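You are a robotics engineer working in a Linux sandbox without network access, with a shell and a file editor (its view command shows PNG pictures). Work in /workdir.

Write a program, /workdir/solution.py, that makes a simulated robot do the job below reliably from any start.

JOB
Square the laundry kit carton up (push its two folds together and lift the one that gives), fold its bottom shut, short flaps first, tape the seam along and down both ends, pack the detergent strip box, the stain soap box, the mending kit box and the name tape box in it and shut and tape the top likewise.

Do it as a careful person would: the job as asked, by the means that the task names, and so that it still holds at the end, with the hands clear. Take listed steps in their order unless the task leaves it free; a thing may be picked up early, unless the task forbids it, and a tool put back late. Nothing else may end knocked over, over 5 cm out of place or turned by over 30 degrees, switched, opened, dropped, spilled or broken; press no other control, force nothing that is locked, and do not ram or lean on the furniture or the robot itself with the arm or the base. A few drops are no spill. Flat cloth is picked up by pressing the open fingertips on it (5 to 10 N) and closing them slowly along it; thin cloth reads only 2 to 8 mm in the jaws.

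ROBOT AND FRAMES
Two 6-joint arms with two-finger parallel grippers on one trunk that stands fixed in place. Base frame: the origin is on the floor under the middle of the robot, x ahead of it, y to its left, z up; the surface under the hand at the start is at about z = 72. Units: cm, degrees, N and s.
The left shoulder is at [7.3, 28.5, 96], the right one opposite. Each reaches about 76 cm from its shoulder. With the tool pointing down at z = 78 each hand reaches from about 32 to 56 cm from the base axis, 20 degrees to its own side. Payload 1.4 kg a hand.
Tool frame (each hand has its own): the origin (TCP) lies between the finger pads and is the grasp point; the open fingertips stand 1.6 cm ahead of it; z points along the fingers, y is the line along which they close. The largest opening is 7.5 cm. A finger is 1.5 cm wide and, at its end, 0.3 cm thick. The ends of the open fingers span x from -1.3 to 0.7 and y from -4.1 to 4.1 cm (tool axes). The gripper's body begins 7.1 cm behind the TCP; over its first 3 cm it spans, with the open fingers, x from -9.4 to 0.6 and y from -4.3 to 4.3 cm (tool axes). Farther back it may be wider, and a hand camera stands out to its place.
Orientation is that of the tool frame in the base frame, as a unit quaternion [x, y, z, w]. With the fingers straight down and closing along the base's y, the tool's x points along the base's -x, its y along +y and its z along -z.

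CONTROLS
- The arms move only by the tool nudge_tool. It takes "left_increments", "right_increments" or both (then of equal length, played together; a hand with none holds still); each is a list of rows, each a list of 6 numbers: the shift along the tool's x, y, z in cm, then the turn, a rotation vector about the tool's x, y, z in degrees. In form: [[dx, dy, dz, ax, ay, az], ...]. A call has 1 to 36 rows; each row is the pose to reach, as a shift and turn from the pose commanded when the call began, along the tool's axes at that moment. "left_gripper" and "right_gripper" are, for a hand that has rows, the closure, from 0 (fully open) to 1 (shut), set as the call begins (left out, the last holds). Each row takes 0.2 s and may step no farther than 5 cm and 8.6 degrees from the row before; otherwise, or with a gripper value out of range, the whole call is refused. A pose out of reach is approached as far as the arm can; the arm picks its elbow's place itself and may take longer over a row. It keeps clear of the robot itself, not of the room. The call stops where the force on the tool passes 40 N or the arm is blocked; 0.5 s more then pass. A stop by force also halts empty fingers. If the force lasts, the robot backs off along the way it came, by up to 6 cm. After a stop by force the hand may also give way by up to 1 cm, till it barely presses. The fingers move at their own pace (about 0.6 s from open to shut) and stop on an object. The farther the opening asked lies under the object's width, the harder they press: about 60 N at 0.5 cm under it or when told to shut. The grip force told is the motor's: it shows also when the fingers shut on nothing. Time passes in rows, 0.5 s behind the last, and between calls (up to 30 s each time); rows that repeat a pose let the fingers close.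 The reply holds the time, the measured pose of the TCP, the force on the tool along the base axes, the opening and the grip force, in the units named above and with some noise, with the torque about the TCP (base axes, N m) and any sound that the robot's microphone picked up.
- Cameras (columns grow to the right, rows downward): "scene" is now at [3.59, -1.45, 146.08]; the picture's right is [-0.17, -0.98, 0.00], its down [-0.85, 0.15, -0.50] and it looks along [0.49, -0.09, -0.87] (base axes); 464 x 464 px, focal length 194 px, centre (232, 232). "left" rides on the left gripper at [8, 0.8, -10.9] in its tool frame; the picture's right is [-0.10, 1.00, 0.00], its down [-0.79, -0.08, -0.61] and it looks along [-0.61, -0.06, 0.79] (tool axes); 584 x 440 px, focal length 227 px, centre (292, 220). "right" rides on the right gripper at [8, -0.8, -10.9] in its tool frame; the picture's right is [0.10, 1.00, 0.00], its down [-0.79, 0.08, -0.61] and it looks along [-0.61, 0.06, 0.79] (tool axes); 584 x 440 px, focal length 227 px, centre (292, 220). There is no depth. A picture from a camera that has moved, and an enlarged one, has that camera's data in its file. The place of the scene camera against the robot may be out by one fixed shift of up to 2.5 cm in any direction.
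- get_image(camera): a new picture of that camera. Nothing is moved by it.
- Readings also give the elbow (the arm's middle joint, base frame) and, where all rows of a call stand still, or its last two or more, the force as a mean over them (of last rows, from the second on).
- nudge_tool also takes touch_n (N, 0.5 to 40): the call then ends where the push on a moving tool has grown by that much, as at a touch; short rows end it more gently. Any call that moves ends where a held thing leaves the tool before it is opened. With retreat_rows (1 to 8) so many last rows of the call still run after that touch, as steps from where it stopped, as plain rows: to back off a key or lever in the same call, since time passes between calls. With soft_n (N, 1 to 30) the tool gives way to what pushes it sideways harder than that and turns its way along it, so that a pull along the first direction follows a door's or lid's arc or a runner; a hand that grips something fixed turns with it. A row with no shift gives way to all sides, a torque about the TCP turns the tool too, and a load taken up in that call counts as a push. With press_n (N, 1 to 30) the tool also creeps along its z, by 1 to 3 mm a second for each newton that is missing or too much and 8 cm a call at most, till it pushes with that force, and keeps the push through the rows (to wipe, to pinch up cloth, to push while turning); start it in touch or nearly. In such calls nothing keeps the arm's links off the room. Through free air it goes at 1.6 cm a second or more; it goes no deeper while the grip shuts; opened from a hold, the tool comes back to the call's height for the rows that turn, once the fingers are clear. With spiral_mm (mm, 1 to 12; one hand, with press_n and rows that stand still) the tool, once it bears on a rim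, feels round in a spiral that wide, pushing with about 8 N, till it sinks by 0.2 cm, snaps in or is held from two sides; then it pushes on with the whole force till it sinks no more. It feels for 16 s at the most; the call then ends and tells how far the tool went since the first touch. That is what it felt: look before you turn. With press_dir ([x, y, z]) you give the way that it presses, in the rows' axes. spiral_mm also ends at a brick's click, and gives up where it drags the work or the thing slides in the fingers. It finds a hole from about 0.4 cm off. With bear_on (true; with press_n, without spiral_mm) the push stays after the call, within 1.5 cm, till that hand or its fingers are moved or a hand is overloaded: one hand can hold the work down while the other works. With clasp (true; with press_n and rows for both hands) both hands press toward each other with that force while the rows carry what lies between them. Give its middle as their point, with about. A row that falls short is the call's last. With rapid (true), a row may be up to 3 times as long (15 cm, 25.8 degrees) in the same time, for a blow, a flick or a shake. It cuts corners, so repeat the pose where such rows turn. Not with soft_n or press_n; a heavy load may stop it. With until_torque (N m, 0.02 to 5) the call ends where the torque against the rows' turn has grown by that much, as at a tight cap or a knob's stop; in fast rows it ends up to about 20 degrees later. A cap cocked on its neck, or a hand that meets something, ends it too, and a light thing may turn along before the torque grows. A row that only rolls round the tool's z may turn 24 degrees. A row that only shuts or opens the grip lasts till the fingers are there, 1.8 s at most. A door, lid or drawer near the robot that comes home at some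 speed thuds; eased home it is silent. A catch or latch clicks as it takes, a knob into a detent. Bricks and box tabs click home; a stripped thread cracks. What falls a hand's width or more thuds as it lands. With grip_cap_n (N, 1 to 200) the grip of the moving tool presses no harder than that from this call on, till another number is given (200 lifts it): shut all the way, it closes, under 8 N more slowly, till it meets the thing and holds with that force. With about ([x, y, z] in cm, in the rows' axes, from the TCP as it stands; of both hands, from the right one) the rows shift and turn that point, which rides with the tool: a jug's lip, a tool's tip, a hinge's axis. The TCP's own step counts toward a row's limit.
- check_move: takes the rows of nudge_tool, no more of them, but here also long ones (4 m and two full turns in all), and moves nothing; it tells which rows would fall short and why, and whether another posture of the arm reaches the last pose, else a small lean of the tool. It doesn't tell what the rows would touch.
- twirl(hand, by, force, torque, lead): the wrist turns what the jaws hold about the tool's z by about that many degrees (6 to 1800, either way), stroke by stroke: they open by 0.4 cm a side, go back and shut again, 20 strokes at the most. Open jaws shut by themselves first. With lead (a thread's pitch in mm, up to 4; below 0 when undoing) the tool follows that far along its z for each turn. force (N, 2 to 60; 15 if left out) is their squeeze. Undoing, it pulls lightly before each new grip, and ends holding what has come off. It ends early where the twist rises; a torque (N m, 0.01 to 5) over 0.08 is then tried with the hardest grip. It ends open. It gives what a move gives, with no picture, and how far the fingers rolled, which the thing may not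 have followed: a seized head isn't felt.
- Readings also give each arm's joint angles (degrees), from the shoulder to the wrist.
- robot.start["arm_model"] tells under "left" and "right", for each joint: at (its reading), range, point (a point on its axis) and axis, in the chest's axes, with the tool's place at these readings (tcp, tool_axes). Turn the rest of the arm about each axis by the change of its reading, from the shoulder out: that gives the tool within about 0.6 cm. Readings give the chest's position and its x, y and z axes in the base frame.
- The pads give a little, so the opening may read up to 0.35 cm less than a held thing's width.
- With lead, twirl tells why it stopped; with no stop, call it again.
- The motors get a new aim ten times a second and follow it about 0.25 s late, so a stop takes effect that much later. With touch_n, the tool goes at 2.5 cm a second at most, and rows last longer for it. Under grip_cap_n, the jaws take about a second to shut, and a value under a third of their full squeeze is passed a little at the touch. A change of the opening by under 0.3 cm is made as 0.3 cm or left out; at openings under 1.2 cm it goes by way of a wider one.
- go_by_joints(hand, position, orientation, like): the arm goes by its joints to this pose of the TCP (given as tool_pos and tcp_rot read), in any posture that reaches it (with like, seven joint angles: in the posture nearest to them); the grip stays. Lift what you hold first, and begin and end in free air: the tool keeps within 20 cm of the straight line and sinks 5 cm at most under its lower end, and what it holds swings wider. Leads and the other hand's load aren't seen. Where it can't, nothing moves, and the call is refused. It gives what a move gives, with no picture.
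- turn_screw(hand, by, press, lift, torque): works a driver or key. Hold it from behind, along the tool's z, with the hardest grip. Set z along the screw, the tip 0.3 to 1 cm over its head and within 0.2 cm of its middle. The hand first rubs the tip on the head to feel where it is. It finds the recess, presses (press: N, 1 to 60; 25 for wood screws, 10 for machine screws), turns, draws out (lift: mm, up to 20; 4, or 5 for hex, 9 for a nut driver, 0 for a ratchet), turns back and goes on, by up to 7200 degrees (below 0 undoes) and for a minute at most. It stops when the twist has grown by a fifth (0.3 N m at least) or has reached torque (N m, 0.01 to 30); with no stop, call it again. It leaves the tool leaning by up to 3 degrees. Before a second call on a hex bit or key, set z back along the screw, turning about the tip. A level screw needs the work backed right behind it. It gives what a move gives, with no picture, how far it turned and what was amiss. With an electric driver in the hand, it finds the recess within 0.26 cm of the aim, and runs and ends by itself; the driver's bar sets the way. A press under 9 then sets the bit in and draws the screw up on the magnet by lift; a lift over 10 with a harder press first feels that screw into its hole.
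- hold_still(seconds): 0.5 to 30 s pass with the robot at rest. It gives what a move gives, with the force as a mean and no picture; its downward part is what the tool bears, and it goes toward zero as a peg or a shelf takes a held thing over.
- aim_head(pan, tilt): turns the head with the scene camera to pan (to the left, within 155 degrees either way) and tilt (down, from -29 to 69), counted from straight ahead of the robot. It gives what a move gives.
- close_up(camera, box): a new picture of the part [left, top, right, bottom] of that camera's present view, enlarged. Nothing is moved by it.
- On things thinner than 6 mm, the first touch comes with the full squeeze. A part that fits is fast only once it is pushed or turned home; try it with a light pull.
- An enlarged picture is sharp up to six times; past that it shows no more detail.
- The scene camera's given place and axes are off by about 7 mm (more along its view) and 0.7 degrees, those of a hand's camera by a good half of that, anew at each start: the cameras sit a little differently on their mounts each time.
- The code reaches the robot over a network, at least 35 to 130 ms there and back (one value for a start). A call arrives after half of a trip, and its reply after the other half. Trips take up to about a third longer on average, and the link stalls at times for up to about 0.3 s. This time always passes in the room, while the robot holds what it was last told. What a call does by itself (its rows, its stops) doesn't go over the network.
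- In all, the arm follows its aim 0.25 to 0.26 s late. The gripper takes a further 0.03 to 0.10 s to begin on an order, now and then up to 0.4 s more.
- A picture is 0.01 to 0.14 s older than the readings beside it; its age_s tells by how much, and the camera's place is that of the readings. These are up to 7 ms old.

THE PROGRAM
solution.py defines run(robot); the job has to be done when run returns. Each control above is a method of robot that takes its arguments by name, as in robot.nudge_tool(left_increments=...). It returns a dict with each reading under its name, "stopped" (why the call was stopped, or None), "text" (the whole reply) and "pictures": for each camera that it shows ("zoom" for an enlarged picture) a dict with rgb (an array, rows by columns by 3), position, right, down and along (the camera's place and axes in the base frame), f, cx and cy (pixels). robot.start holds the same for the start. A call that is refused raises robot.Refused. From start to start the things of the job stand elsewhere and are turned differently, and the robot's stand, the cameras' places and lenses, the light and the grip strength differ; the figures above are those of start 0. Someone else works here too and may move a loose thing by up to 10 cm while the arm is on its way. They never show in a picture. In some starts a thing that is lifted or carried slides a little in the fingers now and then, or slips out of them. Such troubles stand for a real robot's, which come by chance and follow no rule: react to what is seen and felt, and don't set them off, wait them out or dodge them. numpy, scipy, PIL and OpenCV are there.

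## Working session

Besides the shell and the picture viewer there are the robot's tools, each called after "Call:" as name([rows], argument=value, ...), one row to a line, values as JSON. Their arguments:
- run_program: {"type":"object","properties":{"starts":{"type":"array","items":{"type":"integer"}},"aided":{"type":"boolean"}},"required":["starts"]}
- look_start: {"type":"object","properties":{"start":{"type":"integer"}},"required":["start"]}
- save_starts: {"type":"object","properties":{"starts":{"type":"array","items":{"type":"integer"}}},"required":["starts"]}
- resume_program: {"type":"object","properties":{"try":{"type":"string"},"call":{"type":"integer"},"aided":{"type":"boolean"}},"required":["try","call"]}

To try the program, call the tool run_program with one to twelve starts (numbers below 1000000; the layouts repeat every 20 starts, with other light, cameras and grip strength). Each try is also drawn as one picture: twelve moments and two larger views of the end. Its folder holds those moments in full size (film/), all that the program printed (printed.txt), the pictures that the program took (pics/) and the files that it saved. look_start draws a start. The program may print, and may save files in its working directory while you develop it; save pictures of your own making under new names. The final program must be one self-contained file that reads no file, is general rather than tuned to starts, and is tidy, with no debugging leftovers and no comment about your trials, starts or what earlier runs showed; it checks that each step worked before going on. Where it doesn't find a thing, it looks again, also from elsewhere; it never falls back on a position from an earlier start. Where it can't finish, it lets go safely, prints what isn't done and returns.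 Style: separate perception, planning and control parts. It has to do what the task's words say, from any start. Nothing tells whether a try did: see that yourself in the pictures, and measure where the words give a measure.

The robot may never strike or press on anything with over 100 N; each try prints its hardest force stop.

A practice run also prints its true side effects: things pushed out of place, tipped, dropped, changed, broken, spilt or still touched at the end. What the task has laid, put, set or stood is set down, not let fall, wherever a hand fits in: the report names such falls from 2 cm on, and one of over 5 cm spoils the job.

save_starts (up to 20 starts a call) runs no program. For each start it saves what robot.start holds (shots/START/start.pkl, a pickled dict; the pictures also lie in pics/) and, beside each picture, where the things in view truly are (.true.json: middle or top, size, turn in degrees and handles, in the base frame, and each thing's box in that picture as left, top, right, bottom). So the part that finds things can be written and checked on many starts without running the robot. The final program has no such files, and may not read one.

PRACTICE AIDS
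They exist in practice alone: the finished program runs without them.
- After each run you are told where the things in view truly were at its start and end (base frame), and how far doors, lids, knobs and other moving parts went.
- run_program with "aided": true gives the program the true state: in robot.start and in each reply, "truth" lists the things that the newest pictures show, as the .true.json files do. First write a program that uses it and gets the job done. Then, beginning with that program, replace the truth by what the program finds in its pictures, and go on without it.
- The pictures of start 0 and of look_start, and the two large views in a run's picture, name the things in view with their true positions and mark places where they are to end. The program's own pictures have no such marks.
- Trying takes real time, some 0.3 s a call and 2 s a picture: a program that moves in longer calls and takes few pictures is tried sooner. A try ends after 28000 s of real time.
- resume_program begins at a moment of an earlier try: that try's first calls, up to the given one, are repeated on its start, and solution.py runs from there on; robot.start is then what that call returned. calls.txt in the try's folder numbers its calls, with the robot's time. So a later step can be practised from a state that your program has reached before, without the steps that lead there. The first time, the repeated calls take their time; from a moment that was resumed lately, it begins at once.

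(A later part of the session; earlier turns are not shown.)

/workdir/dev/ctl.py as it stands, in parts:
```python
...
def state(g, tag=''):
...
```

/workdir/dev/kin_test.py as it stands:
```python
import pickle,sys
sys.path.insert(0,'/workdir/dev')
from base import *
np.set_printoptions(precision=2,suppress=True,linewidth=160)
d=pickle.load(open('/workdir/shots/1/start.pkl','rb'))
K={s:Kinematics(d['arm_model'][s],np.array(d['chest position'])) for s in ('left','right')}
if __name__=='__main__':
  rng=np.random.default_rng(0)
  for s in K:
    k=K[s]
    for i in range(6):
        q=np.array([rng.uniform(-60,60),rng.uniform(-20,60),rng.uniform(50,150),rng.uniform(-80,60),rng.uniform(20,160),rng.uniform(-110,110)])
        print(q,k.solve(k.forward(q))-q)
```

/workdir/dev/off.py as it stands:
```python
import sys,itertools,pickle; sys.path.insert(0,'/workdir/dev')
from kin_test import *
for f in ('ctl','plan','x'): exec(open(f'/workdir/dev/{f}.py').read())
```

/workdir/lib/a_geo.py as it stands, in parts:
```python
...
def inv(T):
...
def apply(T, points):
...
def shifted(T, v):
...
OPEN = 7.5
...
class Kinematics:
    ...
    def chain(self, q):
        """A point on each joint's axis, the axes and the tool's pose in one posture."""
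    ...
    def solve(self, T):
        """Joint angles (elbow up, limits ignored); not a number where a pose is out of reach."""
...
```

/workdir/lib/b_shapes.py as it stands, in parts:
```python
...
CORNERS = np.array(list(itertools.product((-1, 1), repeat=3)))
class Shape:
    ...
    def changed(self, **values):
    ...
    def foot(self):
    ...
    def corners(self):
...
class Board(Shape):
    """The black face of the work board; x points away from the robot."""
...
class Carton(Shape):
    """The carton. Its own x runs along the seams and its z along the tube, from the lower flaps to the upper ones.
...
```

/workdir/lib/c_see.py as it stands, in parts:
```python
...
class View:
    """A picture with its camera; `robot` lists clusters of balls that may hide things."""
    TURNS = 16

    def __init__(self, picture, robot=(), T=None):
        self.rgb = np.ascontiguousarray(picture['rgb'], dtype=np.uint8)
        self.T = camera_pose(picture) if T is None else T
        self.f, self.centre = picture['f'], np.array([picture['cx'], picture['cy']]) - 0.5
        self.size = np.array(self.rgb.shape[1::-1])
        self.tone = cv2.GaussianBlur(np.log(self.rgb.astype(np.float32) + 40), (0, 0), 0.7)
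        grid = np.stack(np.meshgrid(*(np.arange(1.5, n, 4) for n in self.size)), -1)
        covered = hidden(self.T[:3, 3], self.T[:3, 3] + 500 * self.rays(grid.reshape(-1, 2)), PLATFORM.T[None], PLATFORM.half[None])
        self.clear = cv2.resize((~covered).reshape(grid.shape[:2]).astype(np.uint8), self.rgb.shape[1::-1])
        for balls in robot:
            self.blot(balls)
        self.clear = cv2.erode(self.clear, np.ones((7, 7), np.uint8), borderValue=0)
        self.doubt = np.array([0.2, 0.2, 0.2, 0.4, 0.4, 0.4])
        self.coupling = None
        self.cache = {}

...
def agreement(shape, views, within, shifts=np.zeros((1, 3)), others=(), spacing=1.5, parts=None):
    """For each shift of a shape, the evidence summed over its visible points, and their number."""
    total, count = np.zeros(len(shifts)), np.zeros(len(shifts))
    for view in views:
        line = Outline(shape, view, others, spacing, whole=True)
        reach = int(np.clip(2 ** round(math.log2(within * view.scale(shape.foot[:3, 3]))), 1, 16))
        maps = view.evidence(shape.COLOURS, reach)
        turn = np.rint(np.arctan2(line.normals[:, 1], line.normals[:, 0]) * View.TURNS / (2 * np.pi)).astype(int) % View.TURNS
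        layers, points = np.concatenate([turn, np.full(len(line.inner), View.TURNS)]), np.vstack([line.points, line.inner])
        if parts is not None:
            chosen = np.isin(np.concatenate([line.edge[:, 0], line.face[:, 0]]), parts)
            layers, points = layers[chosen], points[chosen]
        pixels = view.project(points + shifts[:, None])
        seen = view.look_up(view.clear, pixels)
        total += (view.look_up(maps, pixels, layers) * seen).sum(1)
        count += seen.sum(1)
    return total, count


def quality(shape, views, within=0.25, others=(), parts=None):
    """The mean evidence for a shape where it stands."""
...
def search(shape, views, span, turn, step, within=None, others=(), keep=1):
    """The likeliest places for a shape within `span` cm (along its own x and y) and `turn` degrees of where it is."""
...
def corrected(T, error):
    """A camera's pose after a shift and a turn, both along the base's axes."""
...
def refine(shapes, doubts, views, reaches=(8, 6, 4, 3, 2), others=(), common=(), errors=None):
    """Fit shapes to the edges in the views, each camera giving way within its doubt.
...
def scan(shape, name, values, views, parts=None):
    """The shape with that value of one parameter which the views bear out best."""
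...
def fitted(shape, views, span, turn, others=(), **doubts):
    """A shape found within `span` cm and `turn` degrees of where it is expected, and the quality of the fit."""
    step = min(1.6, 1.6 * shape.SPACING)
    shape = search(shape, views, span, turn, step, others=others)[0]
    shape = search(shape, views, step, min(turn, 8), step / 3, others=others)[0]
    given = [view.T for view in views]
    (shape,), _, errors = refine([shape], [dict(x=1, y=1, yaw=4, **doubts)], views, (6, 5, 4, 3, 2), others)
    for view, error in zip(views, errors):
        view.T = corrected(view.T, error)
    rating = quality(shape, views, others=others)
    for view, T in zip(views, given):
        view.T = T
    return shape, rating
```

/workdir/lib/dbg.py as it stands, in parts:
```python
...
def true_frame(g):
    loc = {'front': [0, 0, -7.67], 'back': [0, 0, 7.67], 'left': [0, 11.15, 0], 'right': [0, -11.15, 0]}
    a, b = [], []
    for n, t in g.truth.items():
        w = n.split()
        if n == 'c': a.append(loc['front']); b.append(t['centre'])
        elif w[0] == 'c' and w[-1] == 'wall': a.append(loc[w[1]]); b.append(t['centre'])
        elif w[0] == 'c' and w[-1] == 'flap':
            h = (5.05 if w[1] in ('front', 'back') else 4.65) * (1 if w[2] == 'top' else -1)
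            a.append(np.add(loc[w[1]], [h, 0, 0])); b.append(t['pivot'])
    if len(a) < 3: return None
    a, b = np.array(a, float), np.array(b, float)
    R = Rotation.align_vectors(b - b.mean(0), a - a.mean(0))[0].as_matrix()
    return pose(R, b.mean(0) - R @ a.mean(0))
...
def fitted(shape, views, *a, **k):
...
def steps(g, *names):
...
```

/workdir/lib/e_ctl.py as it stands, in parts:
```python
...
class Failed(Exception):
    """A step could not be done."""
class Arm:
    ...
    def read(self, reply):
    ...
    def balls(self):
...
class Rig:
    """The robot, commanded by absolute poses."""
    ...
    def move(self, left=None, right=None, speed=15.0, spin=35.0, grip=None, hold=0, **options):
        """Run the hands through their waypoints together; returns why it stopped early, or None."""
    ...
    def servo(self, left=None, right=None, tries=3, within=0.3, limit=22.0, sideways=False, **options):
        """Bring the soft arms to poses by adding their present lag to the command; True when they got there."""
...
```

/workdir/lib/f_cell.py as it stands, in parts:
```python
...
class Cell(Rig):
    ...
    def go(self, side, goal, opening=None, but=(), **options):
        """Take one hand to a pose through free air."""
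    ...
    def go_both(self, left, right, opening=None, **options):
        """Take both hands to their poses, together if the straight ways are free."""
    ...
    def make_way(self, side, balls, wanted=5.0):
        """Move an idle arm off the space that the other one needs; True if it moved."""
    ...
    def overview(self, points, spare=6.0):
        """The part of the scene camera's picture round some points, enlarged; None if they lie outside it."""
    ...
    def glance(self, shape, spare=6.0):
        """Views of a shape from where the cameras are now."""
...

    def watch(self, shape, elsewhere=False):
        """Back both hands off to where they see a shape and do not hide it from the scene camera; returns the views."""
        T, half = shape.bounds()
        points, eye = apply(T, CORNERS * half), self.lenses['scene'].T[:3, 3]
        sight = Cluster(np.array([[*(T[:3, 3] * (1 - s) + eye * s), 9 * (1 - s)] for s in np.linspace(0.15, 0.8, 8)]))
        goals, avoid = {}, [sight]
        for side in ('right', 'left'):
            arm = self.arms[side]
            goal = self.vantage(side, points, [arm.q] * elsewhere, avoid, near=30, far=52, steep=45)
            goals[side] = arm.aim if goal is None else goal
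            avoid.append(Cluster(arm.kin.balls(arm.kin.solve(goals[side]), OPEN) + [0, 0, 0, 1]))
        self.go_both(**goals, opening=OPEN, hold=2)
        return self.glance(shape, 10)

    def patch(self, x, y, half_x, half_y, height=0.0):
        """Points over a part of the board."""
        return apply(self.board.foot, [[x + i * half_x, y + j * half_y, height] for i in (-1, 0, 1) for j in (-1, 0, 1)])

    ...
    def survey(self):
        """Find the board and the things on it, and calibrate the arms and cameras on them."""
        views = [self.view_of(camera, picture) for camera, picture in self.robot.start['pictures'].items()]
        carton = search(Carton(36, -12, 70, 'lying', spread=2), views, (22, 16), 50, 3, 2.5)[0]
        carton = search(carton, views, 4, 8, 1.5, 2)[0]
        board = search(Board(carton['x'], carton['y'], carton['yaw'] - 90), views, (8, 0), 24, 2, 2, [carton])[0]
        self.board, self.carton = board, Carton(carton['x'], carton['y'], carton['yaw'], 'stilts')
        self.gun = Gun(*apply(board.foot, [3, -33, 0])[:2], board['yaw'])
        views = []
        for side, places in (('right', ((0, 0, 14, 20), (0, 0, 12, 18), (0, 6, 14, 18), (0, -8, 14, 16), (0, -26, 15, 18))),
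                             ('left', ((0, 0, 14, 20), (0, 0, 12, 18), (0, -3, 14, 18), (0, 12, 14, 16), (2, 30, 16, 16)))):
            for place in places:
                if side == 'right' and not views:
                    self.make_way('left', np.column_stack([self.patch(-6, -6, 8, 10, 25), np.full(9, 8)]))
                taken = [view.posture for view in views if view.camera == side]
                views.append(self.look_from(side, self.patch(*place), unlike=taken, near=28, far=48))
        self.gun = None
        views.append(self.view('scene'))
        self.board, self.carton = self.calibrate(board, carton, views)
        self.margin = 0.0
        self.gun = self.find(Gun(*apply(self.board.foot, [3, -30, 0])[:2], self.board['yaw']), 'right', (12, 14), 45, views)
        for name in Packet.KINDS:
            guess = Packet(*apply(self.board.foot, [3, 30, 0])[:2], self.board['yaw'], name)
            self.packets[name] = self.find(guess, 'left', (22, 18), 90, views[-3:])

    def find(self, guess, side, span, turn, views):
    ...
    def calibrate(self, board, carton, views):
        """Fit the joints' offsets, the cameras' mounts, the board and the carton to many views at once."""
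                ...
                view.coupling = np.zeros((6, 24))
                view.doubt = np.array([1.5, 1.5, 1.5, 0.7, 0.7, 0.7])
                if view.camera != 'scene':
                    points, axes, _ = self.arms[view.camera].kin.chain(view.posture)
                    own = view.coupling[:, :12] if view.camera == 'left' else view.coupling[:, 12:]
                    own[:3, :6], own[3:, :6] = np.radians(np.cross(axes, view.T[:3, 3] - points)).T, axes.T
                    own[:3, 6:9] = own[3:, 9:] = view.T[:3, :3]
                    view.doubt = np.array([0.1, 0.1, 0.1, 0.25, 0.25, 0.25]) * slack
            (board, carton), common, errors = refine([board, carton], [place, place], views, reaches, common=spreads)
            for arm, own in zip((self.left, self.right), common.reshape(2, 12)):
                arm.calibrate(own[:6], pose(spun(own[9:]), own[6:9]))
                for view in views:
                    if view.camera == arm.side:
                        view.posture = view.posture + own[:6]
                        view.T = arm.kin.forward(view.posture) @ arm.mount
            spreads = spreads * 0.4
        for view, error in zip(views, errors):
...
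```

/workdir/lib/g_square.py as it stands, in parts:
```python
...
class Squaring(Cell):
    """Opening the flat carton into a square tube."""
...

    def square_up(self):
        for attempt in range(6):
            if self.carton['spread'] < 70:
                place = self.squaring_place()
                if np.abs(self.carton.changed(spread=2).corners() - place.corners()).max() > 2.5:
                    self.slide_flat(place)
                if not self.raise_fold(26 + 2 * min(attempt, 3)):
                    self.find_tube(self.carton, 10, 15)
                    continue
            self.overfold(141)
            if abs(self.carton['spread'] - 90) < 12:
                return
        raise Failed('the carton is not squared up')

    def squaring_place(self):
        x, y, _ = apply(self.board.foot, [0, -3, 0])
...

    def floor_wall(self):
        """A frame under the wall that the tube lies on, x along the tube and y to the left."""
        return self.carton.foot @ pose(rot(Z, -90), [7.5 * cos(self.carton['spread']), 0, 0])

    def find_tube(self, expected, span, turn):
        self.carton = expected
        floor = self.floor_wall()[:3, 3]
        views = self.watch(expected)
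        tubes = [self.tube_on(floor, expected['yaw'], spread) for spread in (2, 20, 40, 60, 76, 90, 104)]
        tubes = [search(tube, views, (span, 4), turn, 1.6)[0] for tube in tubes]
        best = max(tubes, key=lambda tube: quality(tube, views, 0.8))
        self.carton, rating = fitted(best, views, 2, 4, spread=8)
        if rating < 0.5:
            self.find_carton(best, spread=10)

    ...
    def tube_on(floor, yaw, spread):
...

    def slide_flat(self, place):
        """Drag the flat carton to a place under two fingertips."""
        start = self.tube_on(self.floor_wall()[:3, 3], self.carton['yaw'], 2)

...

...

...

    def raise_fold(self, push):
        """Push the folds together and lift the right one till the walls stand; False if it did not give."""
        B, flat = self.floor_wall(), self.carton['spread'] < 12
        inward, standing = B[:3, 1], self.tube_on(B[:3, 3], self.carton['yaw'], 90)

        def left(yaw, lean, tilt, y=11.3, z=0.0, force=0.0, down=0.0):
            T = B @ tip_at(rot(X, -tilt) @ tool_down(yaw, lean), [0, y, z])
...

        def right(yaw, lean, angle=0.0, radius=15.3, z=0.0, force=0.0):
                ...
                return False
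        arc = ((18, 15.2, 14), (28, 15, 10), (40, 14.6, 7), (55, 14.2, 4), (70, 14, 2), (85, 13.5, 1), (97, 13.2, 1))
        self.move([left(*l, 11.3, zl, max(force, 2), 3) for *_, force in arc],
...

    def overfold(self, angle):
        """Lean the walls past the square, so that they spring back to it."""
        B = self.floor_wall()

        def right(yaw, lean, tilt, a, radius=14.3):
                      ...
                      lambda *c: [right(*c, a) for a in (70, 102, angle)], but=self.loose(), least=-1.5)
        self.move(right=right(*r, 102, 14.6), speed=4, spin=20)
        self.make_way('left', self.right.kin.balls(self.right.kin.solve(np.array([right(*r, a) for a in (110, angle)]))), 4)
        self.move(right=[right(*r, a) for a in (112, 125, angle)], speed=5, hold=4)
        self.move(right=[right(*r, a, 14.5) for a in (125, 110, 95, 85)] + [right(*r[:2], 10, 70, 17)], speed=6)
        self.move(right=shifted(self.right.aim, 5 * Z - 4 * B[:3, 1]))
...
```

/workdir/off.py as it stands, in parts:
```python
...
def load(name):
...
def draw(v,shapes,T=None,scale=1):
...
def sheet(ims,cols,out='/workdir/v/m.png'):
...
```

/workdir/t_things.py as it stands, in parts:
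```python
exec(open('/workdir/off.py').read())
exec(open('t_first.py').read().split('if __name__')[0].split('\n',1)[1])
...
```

Call:
resume_program(try="068_start21", call=22, aided=true)

```text
start 21: the program ran to its end; ended at 180 s after 59 calls; force stops 1, the hardest at 41 N; side effects: none; picture: runs/070_start21/film.png
truly, at the start (base frame, cm): laundry kit carton middle [29.7, -7.3, 73.1], turned -92.0 degrees; detergent strip box middle [41.5, 12.1, 74.3], turned -155.0 degrees; laundry kit carton inside top [25.2, -7.2, 80.7], turned -92.0 degrees; stain soap box middle [26.6, 25.6, 74.4], turned -90.0 degrees; mending kit box middle [29.8, 14.7, 74.0], turned -103.0 degrees; name tape box middle [19.8, 24.6, 74.1], turned 100.0 degrees; laundry kit carton left wall middle [29.8, -3.8, 73.7], turned to 2.0 degrees (shut 90.0, open 0.0); laundry kit carton left top flap middle [38.3, -4.1, 73.7], turned to 0.0 degrees (shut 90.0, open 0.0); laundry kit carton front top flap middle [38.6, -7.6, 73.1], turned to 0.0 degrees (shut 90.0, open 0.0); black work board middle [30.4, -15.9, 72.4], turned -92.0 degrees; laundry kit carton back wall middle [29.2, -22.3, 74.0], turned to 178.0 degrees (shut 90.0, open 0.0); laundry kit carton left bottom flap middle [21.3, -3.6, 73.7], turned to 0.0 degrees (shut 90.0, open 0.0); laundry kit carton front bottom flap middle [20.8, -7.1, 73.1], turned to 0.0 degrees (shut 90.0, open 0.0); laundry kit carton back top flap middle [38.1, -22.6, 74.0], turned to 0.0 degrees (shut 90.0, open 0.0); laundry kit carton back bottom flap middle [20.3, -22.0, 74.0], turned to 0.0 degrees (shut 90.0, open 0.0); carton leaflet middle [65.2, -17.9, 85.3], turned -86.0 degrees
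truly, at the end (base frame, cm): laundry kit carton middle [29.3, -2.7, 73.1], turned -87.0 degrees; detergent strip box middle [41.5, 14.5, 74.3], turned -174.0 degrees; stain soap box middle [26.6, 25.6, 74.4], turned -90.0 degrees; mending kit box middle [29.5, 14.6, 74.0], turned -100.0 degrees; name tape box middle [19.8, 24.6, 74.1], turned 100.0 degrees; laundry kit carton left top flap middle [37.3, 7.4, 80.6], turned to 1.4 degrees (shut 90.0, open 0.0); laundry kit carton left wall middle [28.8, 7.1, 80.7], turned to 78.9 degrees (shut 90.0, open 0.0); laundry kit carton back bottom flap middle [20.5, -6.0, 88.3], turned to -1.3 degrees (shut 90.0, open 0.0); laundry kit carton back wall middle [29.4, -5.5, 88.2], turned to 101.1 degrees (shut 90.0, open 0.0); laundry kit carton back top flap middle [38.3, -5.1, 88.2], turned to -1.0 degrees (shut 90.0, open 0.0); laundry kit carton right bottom flap middle [21.4, -15.6, 80.6], turned to 1.1 degrees (shut 90.0, open 0.0); laundry kit carton right wall middle [29.9, -15.3, 80.6], turned to 78.9 degrees (shut 90.0, open 0.0); laundry kit carton left bottom flap middle [20.3, 6.6, 80.7], turned to 1.1 degrees (shut 90.0, open 0.0); laundry kit carton right top flap middle [38.4, -14.8, 80.6], turned to 0.1 degrees (shut 90.0, open 0.0); laundry kit carton front top flap middle [38.1, -2.2, 73.2], turned to 1.3 degrees (shut 90.0, open 0.0); black work board middle [30.4, -15.9, 72.4], turned -92.0 degrees
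truly, parts that move: laundry kit carton left wall turns from 90 (shut) to 0 (open) degrees: 2 at the start, 2 to 135 on the way, 78.9 at the end; laundry kit carton left top flap turns from 90 (shut) to 0 (open) degrees: 0 at the start, -7.5 to 1.4 on the way, 1.4 at the end; laundry kit carton front top flap turns from 90 (shut) to 0 (open) degrees: 0 at the start, 0 to 8.2 on the way, 1.3 at the end; laundry kit carton back wall turns from 90 (shut) to 0 (open) degrees: 178 at the start, 45 to 178 on the way, 101.1 at the end; laundry kit carton left bottom flap turns from 90 (shut) to 0 (open) degrees: 0 at the start, -5.1 to 2.7 on the way, 1.1 at the end; laundry kit carton front bottom flap turns from 90 (shut) to 0 (open) degrees: 0 at the start, 0 to 5.7 on the way, 1 at the end; laundry kit carton back top flap turns from 90 (shut) to 0 (open) degrees: 0 at the start, -3.6 to 0.1 on the way, -1 at the end; laundry kit carton back bottom flap turns from 90 (shut) to 0 (open) degrees: 0 at the start, -5.7 to 0 on the way, -1.3 at the end
2  
#54 t=118.2 L p=-0.8,13.3,2.7 c=-0.8,13.3,2.7 F=1,-2,18 R p=4.9,-8.6,1.4 c=4.9,-8.6,1.4 F=-2,-1,13 Bt=-4 Ft=8 Lt=-7 Lw=2  STOP stopped in row 3 (left hand): the force on the tool passed its limit at 41 N (the readings
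#55 t=122.5 L p=-2.0,5.3,1.8 c=1.0,-0.5,0.1 F=-2,7,17 R p=3.8,-22.4,0.3 c=3.8,-22.5,0.5 F=-1,1,-0 Fb=6 Ft=8 Lb=-5 Lt=-8 Lw=2 Rb=6  
#56 t=123.9 L p=0.8,-0.1,5.0 c=1.0,-0.5,6.0 F=0,-2,0 R p=4.5,-22.5,5.7 c=4.5,-22.5,6.0 F=-0,-1,-0 Lw=6  
#57 t=128.9 L p=1.4,10.0,20.2 c=1.5,9.8,21.1 F=1,-0,0 w=7.51 Lw=6  
#58 t=134.8 R p=-2.5,-23.6,13.3 c=-2.3,-23.6,13.4 F=1,-0,0 w=7.51 Lw=6  
  fit Carton 0.89 3
  plan raise_fold left 0.9 (12, 0, 30)
  plan raise_fold right 4.0 (0, 8)
#62 t=138.3 L p=-2.4,14.2,4.2 c=-2.1,14.0,5.0 F=1,-0,-1 Lw=6  
#63 t=142.6 R p=3.2,-25.4,4.9 c=3.4,-25.4,5.0 F=1,-1,-0 Lw=6  
#64 t=143.6 L p=-2.1,13.9,2.2 c=-1.7,13.7,2.8 F=1,1,0 R p=3.4,-25.4,2.0 c=3.5,-25.5,2.1 F=1,-0,1 Lw=6  
#65 t=145.6 L p=-2.2,13.8,0.0 c=-1.7,13.7,0.0 F=1,1,-0 Lw=6  STOP stopped in row 8 (left hand): the force on the tool changed by as much as was asked; the c
#66 t=147.7 R p=3.4,-25.4,-0.1 c=3.5,-25.5,-0.1 F=0,-1,4 Lw=6  STOP stopped in row 7 (right hand): the force on the tool changed by as much as was asked; the 
#67 t=148.8 L p=-2.2,14.1,0.0 c=-2.2,14.3,-0.2 F=2,-1,1 R p=3.3,-25.5,0.0 c=3.4,-25.4,0.1 F=0,-0,-1 Lw=6  
#68 t=150.4 L p=-2.2,12.9,0.1 c=-1.7,12.7,0.1 F=-1,2,1 R p=2.7,-23.6,0.3 c=2.9,-23.4,0.4 F=1,-1,0 Lw=6  
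#69 t=151.7 L p=-2.2,12.8,0.1 c=-0.9,11.2,1.2 F=-1,6,2 R p=2.5,-23.4,0.3 c=2.0,-21.5,0.8 F=2,-8,1 Lw=7  
#70 t=153.9 L p=-2.3,12.5,0.5 c=0.7,7.5,4.6 F=-4,25,0 R p=2.6,-23.0,0.2 c=-0.1,-17.0,2.6 F=3,-25,2 Lw=6  
#71 t=155.8 L p=-2.3,12.5,0.5 c=0.7,7.5,4.6 F=-3,24,0 R p=2.5,-22.7,2.5 c=-0.0,-17.0,5.0 F=3,-23,4 Lw=16  
#72 t=161.4 L p=-2.4,13.0,-0.0 c=-1.8,13.0,-0.0 F=-0,1,3 R p=0.7,-7.9,13.1 c=0.9,-7.2,13.3 F=-1,-2,1 Lw=98  
#73 t=164.6 L p=-4.4,30.0,13.8 c=-4.2,29.5,14.0 F=-0,-0,-0  
  plan overfold right 1.6 (15, 12, 25)
#74 t=167.1 R p=1.3,-8.2,13.1 c=1.6,-7.4,12.7 F=-0,-1,6 Lw=95  
#75 t=170.7 R p=0.6,-0.2,8.0 c=0.5,0.6,7.4 F=-0,-3,7 Bb=-6 Lw=135  
#76 t=175.0 R p=2.5,-15.8,14.0 c=2.7,-15.7,14.0 F=1,1,-0 Lw=79  
#77 t=176.2 R p=3.1,-19.7,18.8 c=3.3,-19.7,19.0 F=0,1,-1 Lw=79  
#78 t=180.2 L p=3.4,16.7,19.3 c=3.4,16.4,19.6 F=-0,-1,0 w=7.48 R p=-3.2,-10.2,22.9 c=-3.2,-10.1,23.0 F=0,0,-0 w=7.51 Lw=79  
  fit Carton 0.73 3
#81 t=180 square_up true[29.4 -4.2 80.6] seam-87 top[1.   0.06 0.  ] Lw=79 Rw=79 | [29.7 -4.6 80.7] -87 spread=84
```

```bash
cd /workdir; head -42 runs/070_start21/printed.txt | cut -c1-165
```

```text
  pair 3.9 ((11, -3.5, np.int64(-20), 15), (-11, -3.5, np.int64(20), 0))
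#23 t=56.7 L p=3.4,3.4,5.6 c=3.5,3.5,5.5 F=0,1,0 R p=3.4,-18.5,5.6 c=3.5,-18.5,5.5 F=-1,-0,1 Lw=2  
#24 t=57.9 L p=3.4,3.5,1.6 c=3.5,3.5,1.4 F=0,-0,1 R p=3.5,-18.5,1.4 c=3.5,-18.5,1.4 F=0,-0,1 Lw=2  
#25 t=59.0 L p=3.2,3.7,1.0 c=3.0,4.1,0.2 F=0,-0,14 R p=3.4,-18.5,0.9 c=3.6,-18.4,0.5 F=1,0,15 Lw=2  
#26 t=61.0 L p=3.0,3.3,0.9 c=4.0,0.1,0.1 F=-2,7,17 R p=3.6,-20.3,0.9 c=4.6,-22.4,0.5 F=0,6,11 Lw=2  
#27 t=62.3 L p=4.6,-0.3,5.9 c=4.5,-0.5,6.0 F=-0,0,-1 R p=4.4,-22.3,5.8 c=4.5,-22.5,6.0 F=0,-0,0 Lw=2  
#28 t=66.0 L p=4.5,8.1,15.2 c=4.6,7.9,15.5 F=1,-0,-1 w=7.51 R p=-2.4,-23.6,13.4 c=-2.3,-23.6,13.4 F=-1,-0,-0 w=7.48 Lw=2  
  fit Carton 0.9 3
  plan raise_fold left 3.1 (12, 0, 35)
  plan raise_fold right 2.9 (0, -6)
#32 t=69.0 L p=-0.0,12.2,5.0 c=-0.0,12.1,5.0 F=1,1,0 Lw=2  
#33 t=73.6 R p=-0.3,-27.7,5.0 c=-0.2,-27.7,5.0 F=1,-1,-0 Lw=2  
#34 t=74.7 L p=-0.0,12.1,2.1 c=0.0,11.9,2.0 F=0,0,-0 R p=-0.1,-27.8,2.0 c=-0.2,-27.7,2.0 F=0,-0,0 Lw=2  
#35 t=76.8 L p=-0.3,11.9,-0.0 c=0.0,11.9,-0.0 F=-0,2,1 Lw=2  STOP stopped in row 8 (left hand): the force on the tool changed by as much as was asked; the c
#36 t=78.9 R p=-0.2,-27.7,-0.0 c=-0.2,-27.7,-0.0 F=2,-0,2 Lw=2  STOP stopped in row 8 (right hand): the force on the tool changed by as much as was asked; the 
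#37 t=79.9 L p=-0.2,12.0,-0.0 c=-0.1,12.3,-0.3 F=-1,-0,2 R p=-0.2,-27.7,0.0 c=-0.2,-27.7,0.2 F=0,-1,-1 Lw=2  
#38 t=81.4 L p=-0.3,11.0,0.0 c=0.1,10.9,-0.0 F=0,0,1 R p=-0.3,-25.9,0.3 c=-0.4,-25.7,0.4 F=1,-0,0 Lw=2  
#39 t=82.8 L p=-0.3,10.8,0.1 c=0.4,9.5,1.0 F=-1,8,1 R p=-0.1,-25.8,0.3 c=-0.7,-23.8,0.9 F=0,-7,-1 Lw=2  
#40 t=84.7 L p=-0.4,10.5,0.2 c=0.8,6.6,3.5 F=-1,23,2 R p=-0.1,-25.4,0.3 c=-1.3,-19.8,2.6 F=1,-23,4 Lw=2  
#41 t=86.7 L p=-0.5,10.4,0.2 c=0.8,6.6,3.5 F=-0,21,-1 R p=-0.1,-25.3,2.7 c=-1.3,-19.8,5.0 F=1,-20,1 Lw=11  
#42 t=92.0 L p=-0.4,11.1,-0.0 c=0.0,11.1,-0.2 F=1,1,4 R p=-0.4,-9.9,13.3 c=-0.1,-9.3,13.3 F=-1,-2,0 Lw=98  
#43 t=95.2 L p=-0.1,28.0,13.5 c=0.1,27.8,14.0 F=-1,0,-0 Lw=36  
  plan overfold right 1.9 (15, 12, 25)
#44 t=97.8 R p=0.6,-9.6,12.7 c=0.6,-9.6,12.7 F=-1,-1,-1 Lw=36  
#45 t=101.3 R p=0.6,-1.8,7.7 c=0.6,-1.5,7.4 F=0,-1,0 Lw=30  
#46 t=105.7 R p=0.6,-18.1,14.0 c=0.5,-18.0,14.0 F=1,1,1 Lw=30  
#47 t=106.8 R p=0.5,-22.1,18.9 c=0.5,-22.0,19.0 F=-0,-0,-1 Lw=30  
#48 t=109.9 L p=-4.6,17.5,31.9 c=-4.6,17.0,31.9 F=-1,-0,-0 w=7.51 R p=-1.4,-13.0,22.9 c=-1.4,-12.8,22.9 F=0,1,-0 w=7.48 Lw=30  
  fit Carton 0.6 3
  pair 3.9 ((11, 0, np.int64(-50), 0), (-11, -3.5, np.int64(20), 15))
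#52 t=114.2 L p=-0.7,13.2,14.1 c=-0.5,12.9,14.0 F=-0,1,-0 R p=4.7,-8.8,14.0 c=4.8,-8.7,14.0 F=-1,-0,-0 Lw=30  
#53 t=116.5 L p=-1.0,13.3,2.5 c=-0.5,12.9,1.4 F=1,-0,28 R p=4.9,-8.6,1.6 c=4.8,-8.7,1.4 F=-1,-0,0 Ft=5 Lt=-4 Lw=2  
#54 t=118.2 L p=-0.8,13.3,2.7 c=-0.8,13.3,2.7 F=1,-2,18 R p=4.9,-8.6,1.4 c=4.9,-8.6,1.4 F=-2,-1,13 Bt=-4 Ft=8 Lt=-7 Lw=2  STOP stopped in row 3 (left hand): the forc
#55 t=122.5 L p=-2.0,5.3,1.8 c=1.0,-0.5,0.1 F=-2,7,17 R p=3.8,-22.4,0.3 c=3.8,-22.5,0.5 F=-1,1,-0 Fb=6 Ft=8 Lb=-5 Lt=-8 Lw=2 Rb=6  
#56 t=123.9 L p=0.8,-0.1,5.0 c=1.0,-0.5,6.0 F=0,-2,0 R p=4.5,-22.5,5.7 c=4.5,-22.5,6.0 F=-0,-1,-0 Lw=6  
#57 t=128.9 L p=1.4,10.0,20.2 c=1.5,9.8,21.1 F=1,-0,0 w=7.51 Lw=6  
#58 t=134.8 R p=-2.5,-23.6,13.3 c=-2.3,-23.6,13.4 F=1,-0,0 w=7.51 Lw=6  
  fit Carton 0.89 3
  plan raise_fold left 0.9 (12, 0, 30)
  plan raise_fold right 4.0 (0, 8)
#62 t=138.3 L p=-2.4,14.2,4.2 c=-2.1,14.0,5.0 F=1,-0,-1 Lw=6  
#63 t=142.6 R p=3.2,-25.4,4.9 c=3.4,-25.4,5.0 F=1,-1,-0 Lw=6  
```

```bash
cd /workdir; cat > t.py <<'E'
exec(open('/workdir/off.py').read())
V=[load(f'runs/070_start21/v0{n}') for n in ('79s','80l','81r')]
c=Carton(29.7,-4.6,93,'lying',spread=84)
t=time.time()
for sp in (72,76,80,84,88):
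    f,q=fitted(c.changed(spread=sp),V,1,2); print(sp,f.foot[:2,3],round(f['yaw'],1),round(q,3),round(quality(f,V),3))
print(time.time()-t)
f,q=fitted(c,V,1,2,spread=8); print(f.values,q)
sheet([draw(v,[f]) for v in V],3)
E
python3 t.py
```

```text
72 [29.5  -3.92] 93.9 0.64 0.541
76 [29.71 -5.03] 93.6 0.618 0.572
80 [29.74 -5.18] 93.5 0.69 0.588
84 [29.76 -4.6 ] 93.3 0.733 0.673
88 [29.7  -4.75] 94.5 0.615 0.595
0.864016056060791
{'x': np.float64(29.761238072893608), 'y': np.float64(-4.581138170905138), 'yaw': np.float64(93.25243965646004), 'spread': np.float64(83.77711457153963), 'short+': 0.0, 'long+': 0.0, 'short-': 0.0, 'long-': 0.0, 'foot short+': 0.0, 'foot long+': 0.0, 'foot short-': 0.0, 'foot long-': 0.0} 0.7328791611564278
```

View /workdir/v/m.png

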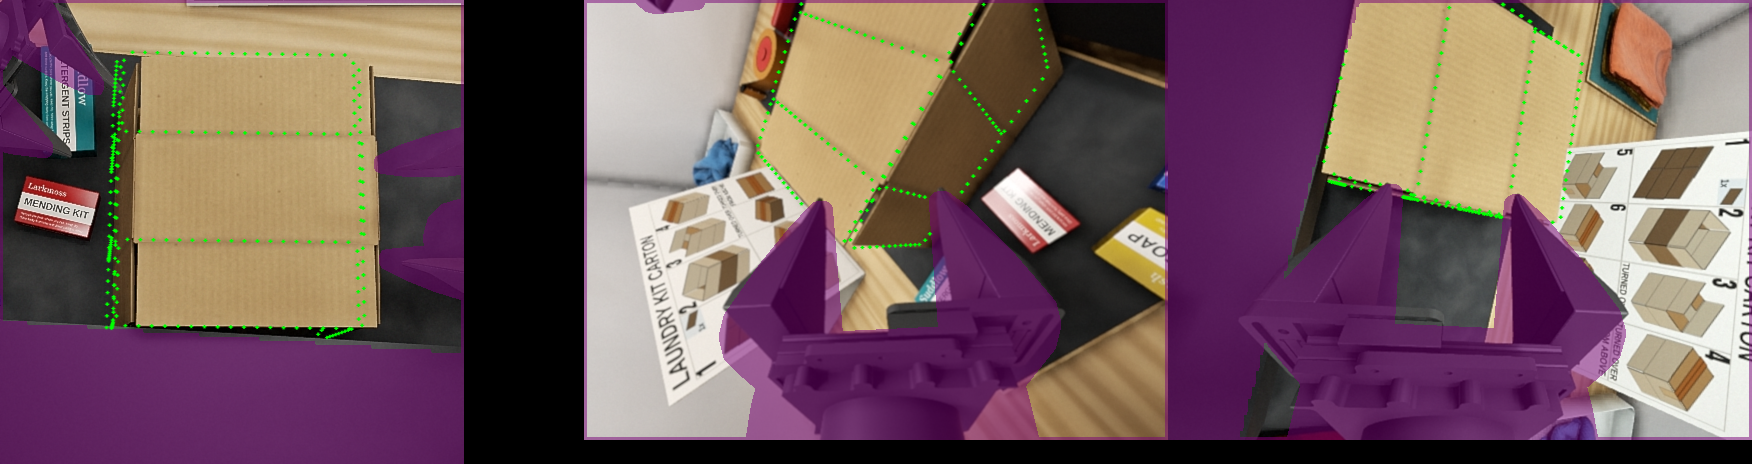

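```bash
cd /workdir; cat > t.py <<'E'
exec(open('/workdir/off.py').read())
st=pickle.loads(pickle.load(open('runs/068_start21/state.pkl','rb'))[22]); print(st['scene_error'])
a=load('runs/068_start21/v022s'); b=load('runs/070_start21/v029s'); z=load('runs/068_start21/v032s')
for v in (a,b,z): print({k:np.round(x,2) for k,x in v.d['pic'].items()if k!='rgb'})
a.T=corrected(a.T,st['scene_error'])
c=Carton(29.8,-14.5,89,'lying',spread=2); B=Board(**st['board'][2]['values'])
V=[load(f'runs/070_start21/v0{n}') for n in ('30l','31r')]
for v in [a,b]+V:
    v.doubt=v.doubt*.01; f,q=fitted(c,[v],3,5); print(f.foot[:2,3],round(f['yaw'],1),q)
sheet([draw(v,[c,B]) for v in (a,b)],2)
E
python3 t.py
```

```text
[ 0.11 -0.1  -1.79 -0.16  0.44  0.78]
{'position': array([  8.56,  -2.77, 173.78]), 'right': array([ 0.06, -1.  ,  0.  ]), 'down': array([-0.98, -0.05, -0.2 ]), 'along': array([ 0.2 ,  0.01, -0.98]), 'f': np.float64(506.0), 'cx': np.float64(232.0), 'cy': np.float64(232.0), 'age_s': np.float64(0.04)}
{'position': array([  8.56,  -2.77, 173.78]), 'right': array([ 0.06, -1.  ,  0.  ]), 'down': array([-0.98, -0.05, -0.2 ]), 'along': array([ 0.2 ,  0.01, -0.98]), 'f': np.float64(869.6), 'cx': np.float64(99.7), 'cy': np.float64(211.4), 'age_s': np.float64(0.04)}
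{'position': array([  8.56,  -2.77, 173.78]), 'right': array([ 0.06, -1.  ,  0.  ]), 'down': array([-0.98, -0.05, -0.2 ]), 'along': array([ 0.2 ,  0.01, -0.98]), 'f': np.float64(931.7), 'cx': np.float64(116.0), 'cy': np.float64(235.7), 'age_s': np.float64(0.02)}
[ 30.06 -16.27] 88.9 0.9018573827444468
[ 29.76 -16.37] 88.6 0.8840132171032475
[ 29.66 -14.75] 88.3 0.8834401665004432
[ 29.6  -14.49] 88.4 0.9083331880115327
```

View /workdir/v/m.png

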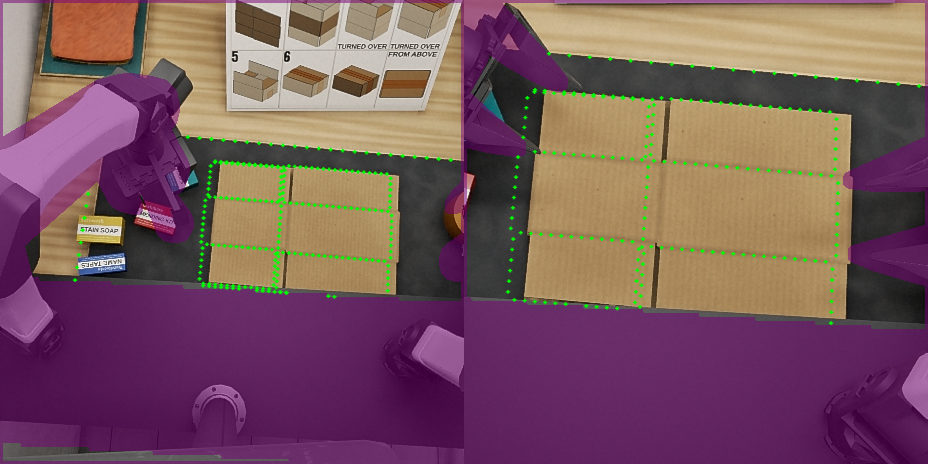

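```bash
cd /workdir; python3 - <<'E'
p='lib/f_cell.py'; s=open(p).read()
s=s.replace('''        self.gun = None
        views.append(self.view('scene'))
        self.board, self.carton = self.calibrate(board, carton, views)
        self.margin = 0.0
''','''        self.board, self.carton = self.calibrate(board, carton, views)
        self.margin = 0.0
        self.back_off(self.carton)
        self.calibrate_scene()
        self.gun = None
        views.append(self.view('scene'))
''')
a=s.index("            for view in views:\n                view.coupling"); b=s.index("            (board, carton), common, errors")
s=s[:a]+'''            for view in views:
                points, axes, _ = self.arms[view.camera].kin.chain(view.posture)
                view.coupling = np.zeros((6, 24))
                own = view.coupling[:, :12] if view.camera == 'left' else view.coupling[:, 12:]
                own[:3, :6], own[3:, :6] = np.radians(np.cross(axes, view.T[:3, 3] - points)).T, axes.T
                own[:3, 6:9] = own[3:, 9:] = view.T[:3, :3]
                view.doubt = np.array([0.1, 0.1, 0.1, 0.25, 0.25, 0.25]) * slack
'''+s[b:]
s=s.replace("(board, carton), common, errors = refine","(board, carton), common, _ = refine")
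a=s.index("        for view, error in zip(views, errors):\n            view.doubt")
s=s[:a]+'''        for view in views:
            view.doubt = View.DOUBT
        return board, carton

    def calibrate_scene(self):
        """Find how far the scene camera is off, from where it sees the board and the flat carton."""
        view = self.overview(self.carton.corners(), 25)
        seen = search(search(self.carton, [view], 6, 4, 1.2, 1.5)[0], [view], 1.2, 2, 0.4, 0.8)[0]
        guess = np.append(self.carton.foot[:3, 3] - seen.foot[:3, 3], [0, 0, 0])
        view.doubt = np.array([1.5, 1.5, 1.5, 0.7, 0.7, 0.7])
        self.scene_error = refine([self.board, self.carton], [{}, {}], [view], (10, 8, 6, 4, 3, 2), errors=guess)[2][0]
'''
s=s.replace('''    def watch(self, shape, elsewhere=False):
        """Back both hands off to where they see a shape and do not hide it from the scene camera; returns the views."""''','''    def back_off(self, shape, elsewhere=False):
        """Take both hands to where they see a shape and do not hide it from the scene camera."""''')
s=s.replace('''        self.go_both(**goals, opening=OPEN, hold=2)
        return self.glance(shape, 10)
''','''        self.go_both(**goals, opening=OPEN, hold=2)

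    def watch(self, shape, elsewhere=False):
        self.back_off(shape, elsewhere)
        return self.glance(shape, 10)
''')
s=s.replace("points, eye = apply(T, CORNERS * half), self.lenses","points, eye = apply(T, CORNERS * (half + [2, 2, 0])), self.lenses")
open(p,'w').write(s)
p='lib/c_see.py'; s=open(p).read()
s=s.replace("    TURNS = 16\n","    TURNS = 16\n    DOUBT = np.array([0.2, 0.2, 0.2, 0.4, 0.4, 0.4])\n").replace("self.doubt = np.array([0.2, 0.2, 0.2, 0.4, 0.4, 0.4])","self.doubt = self.DOUBT")
open(p,'w').write(s)
p='lib/g_square.py'; s=open(p).read()
a=s.index("    def square_up"); b=s.index("    def floor_wall")
s=s[:a]+'''    def square_up(self):
        angle = 146
        for attempt in range(7):
            if self.carton['spread'] < 60 and not self.raise_fold(26 + 2 * min(attempt, 3)):
                self.find_tube(self.carton, 10, 15)
                continue
            self.overfold(angle)
            spread = self.carton['spread']
            if spread > (86.5 if angle < 156 else 80):
                return
            if spread > 60:
                angle = min(angle + (90 - spread) / 0.7, 160)
        raise Failed('the carton is not squared up')

'''+s[b:]
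a=s.index("    def slide_flat"); b=s.index("    def raise_fold")
s=s[:a]+s[b:]
s=s.replace("B, flat = self.floor_wall(), self.carton['spread'] < 12\n","B = self.floor_wall()\n").replace("TILT -","12 -")
s=s.replace('''standing = B[:3, 1], self.tube_on(B[:3, 3], self.carton['yaw'], 90)
''','''standing = B[:3, 1], self.tube_on(B[:3, 3], self.carton['yaw'], 90)
        drift = min(0.0, apply(inv(B), self.board.foot[:3, 3])[1] + 1.5)
''')
a=s.index("        arc = (("); b=s.index("    def overfold")
s=s[:a]+'''        arc = ((18, 15.2, 14), (28, 15, 10), (40, 14.6, 7), (55, 14.2, 4), (70, 14, 2), (85, 13.5, 1))
        self.move([left(*l, 11.3, zl, max(force, 2), 3) for *_, force in arc],
                  [right(*r, angle, radius, zr + 0.2, force) for angle, radius, force in arc], speed=5)
        self.move([left(*l, 11.3 + y, zl + 0.7, 3) for y in (0, drift)],
                  [shifted(self.right.aim, y * inward) for y in (0, drift)], speed=4)
        self.carton = shifted_carton = self.tube_on(apply(B, [0, drift, 0]), self.carton['yaw'], 85)
        self.left.busy = True
        return True

'''.replace("self.carton = shifted_carton =","self.carton =")+s[b:]
a=s.index("        self.move(right=right(*r, 102, 14.6)"); b=s.index("        self.move(right=[right(*r, a, 14.5)")
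s=s[:a]+'''        if self.left.busy:
            self.left.busy = False
            self.move(right=right(*r, 102, 14.6), speed=4, spin=20)
            self.move(left=[shifted(self.left.aim, apply(B, v) - B[:3, 3]) for v in ([0, 3, 3], [0, 18, 13])], speed=10)
        else:
            self.go('right', right(*r, 62, 19), 0.0)
            self.move(right=[right(*r, 72, 14.8), right(*r, 102, 14.6)], speed=6)
        self.make_way('left', self.right.kin.balls(self.right.kin.solve(np.array([right(*r, a) for a in (110, angle)]))), 4)
        self.move(right=[right(*r, a) for a in (112, 125, angle)], speed=5)
        self.servo(right=right(*r, angle), tries=1, speed=3, hold=5)
'''+s[b:]
s=s.replace("self.carton, rating = fitted(best, views, 2, 4, spread=8)","best = scan(fitted(best, views, 2, 4)[0], 'spread', best['spread'] + np.arange(-8, 9, 2), views)\n        self.carton, rating = fitted(best.changed(spread=max(best['spread'], 2)), views, 1, 2, spread=4)")
open(p,'w').write(s)
p='lib/dbg.py'; s=open(p).read()
s=s.replace("    if len(a) < 3: return None","    if len(a) < 3 or abs(g.truth.get('c left wall', {'now': 90})['now'] - 90) > 20: return None")
open(p,'w').write(s)
E
cat > lib/x3.py <<'E'
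def run(robot):
    g=Squaring(robot); Rig.VERBOSE=False
    steps(g,'survey','square_up')
E
./mk a_ b_ c_ d_ e_ f_ g_ dbg x3
```

```text
(no output)
```

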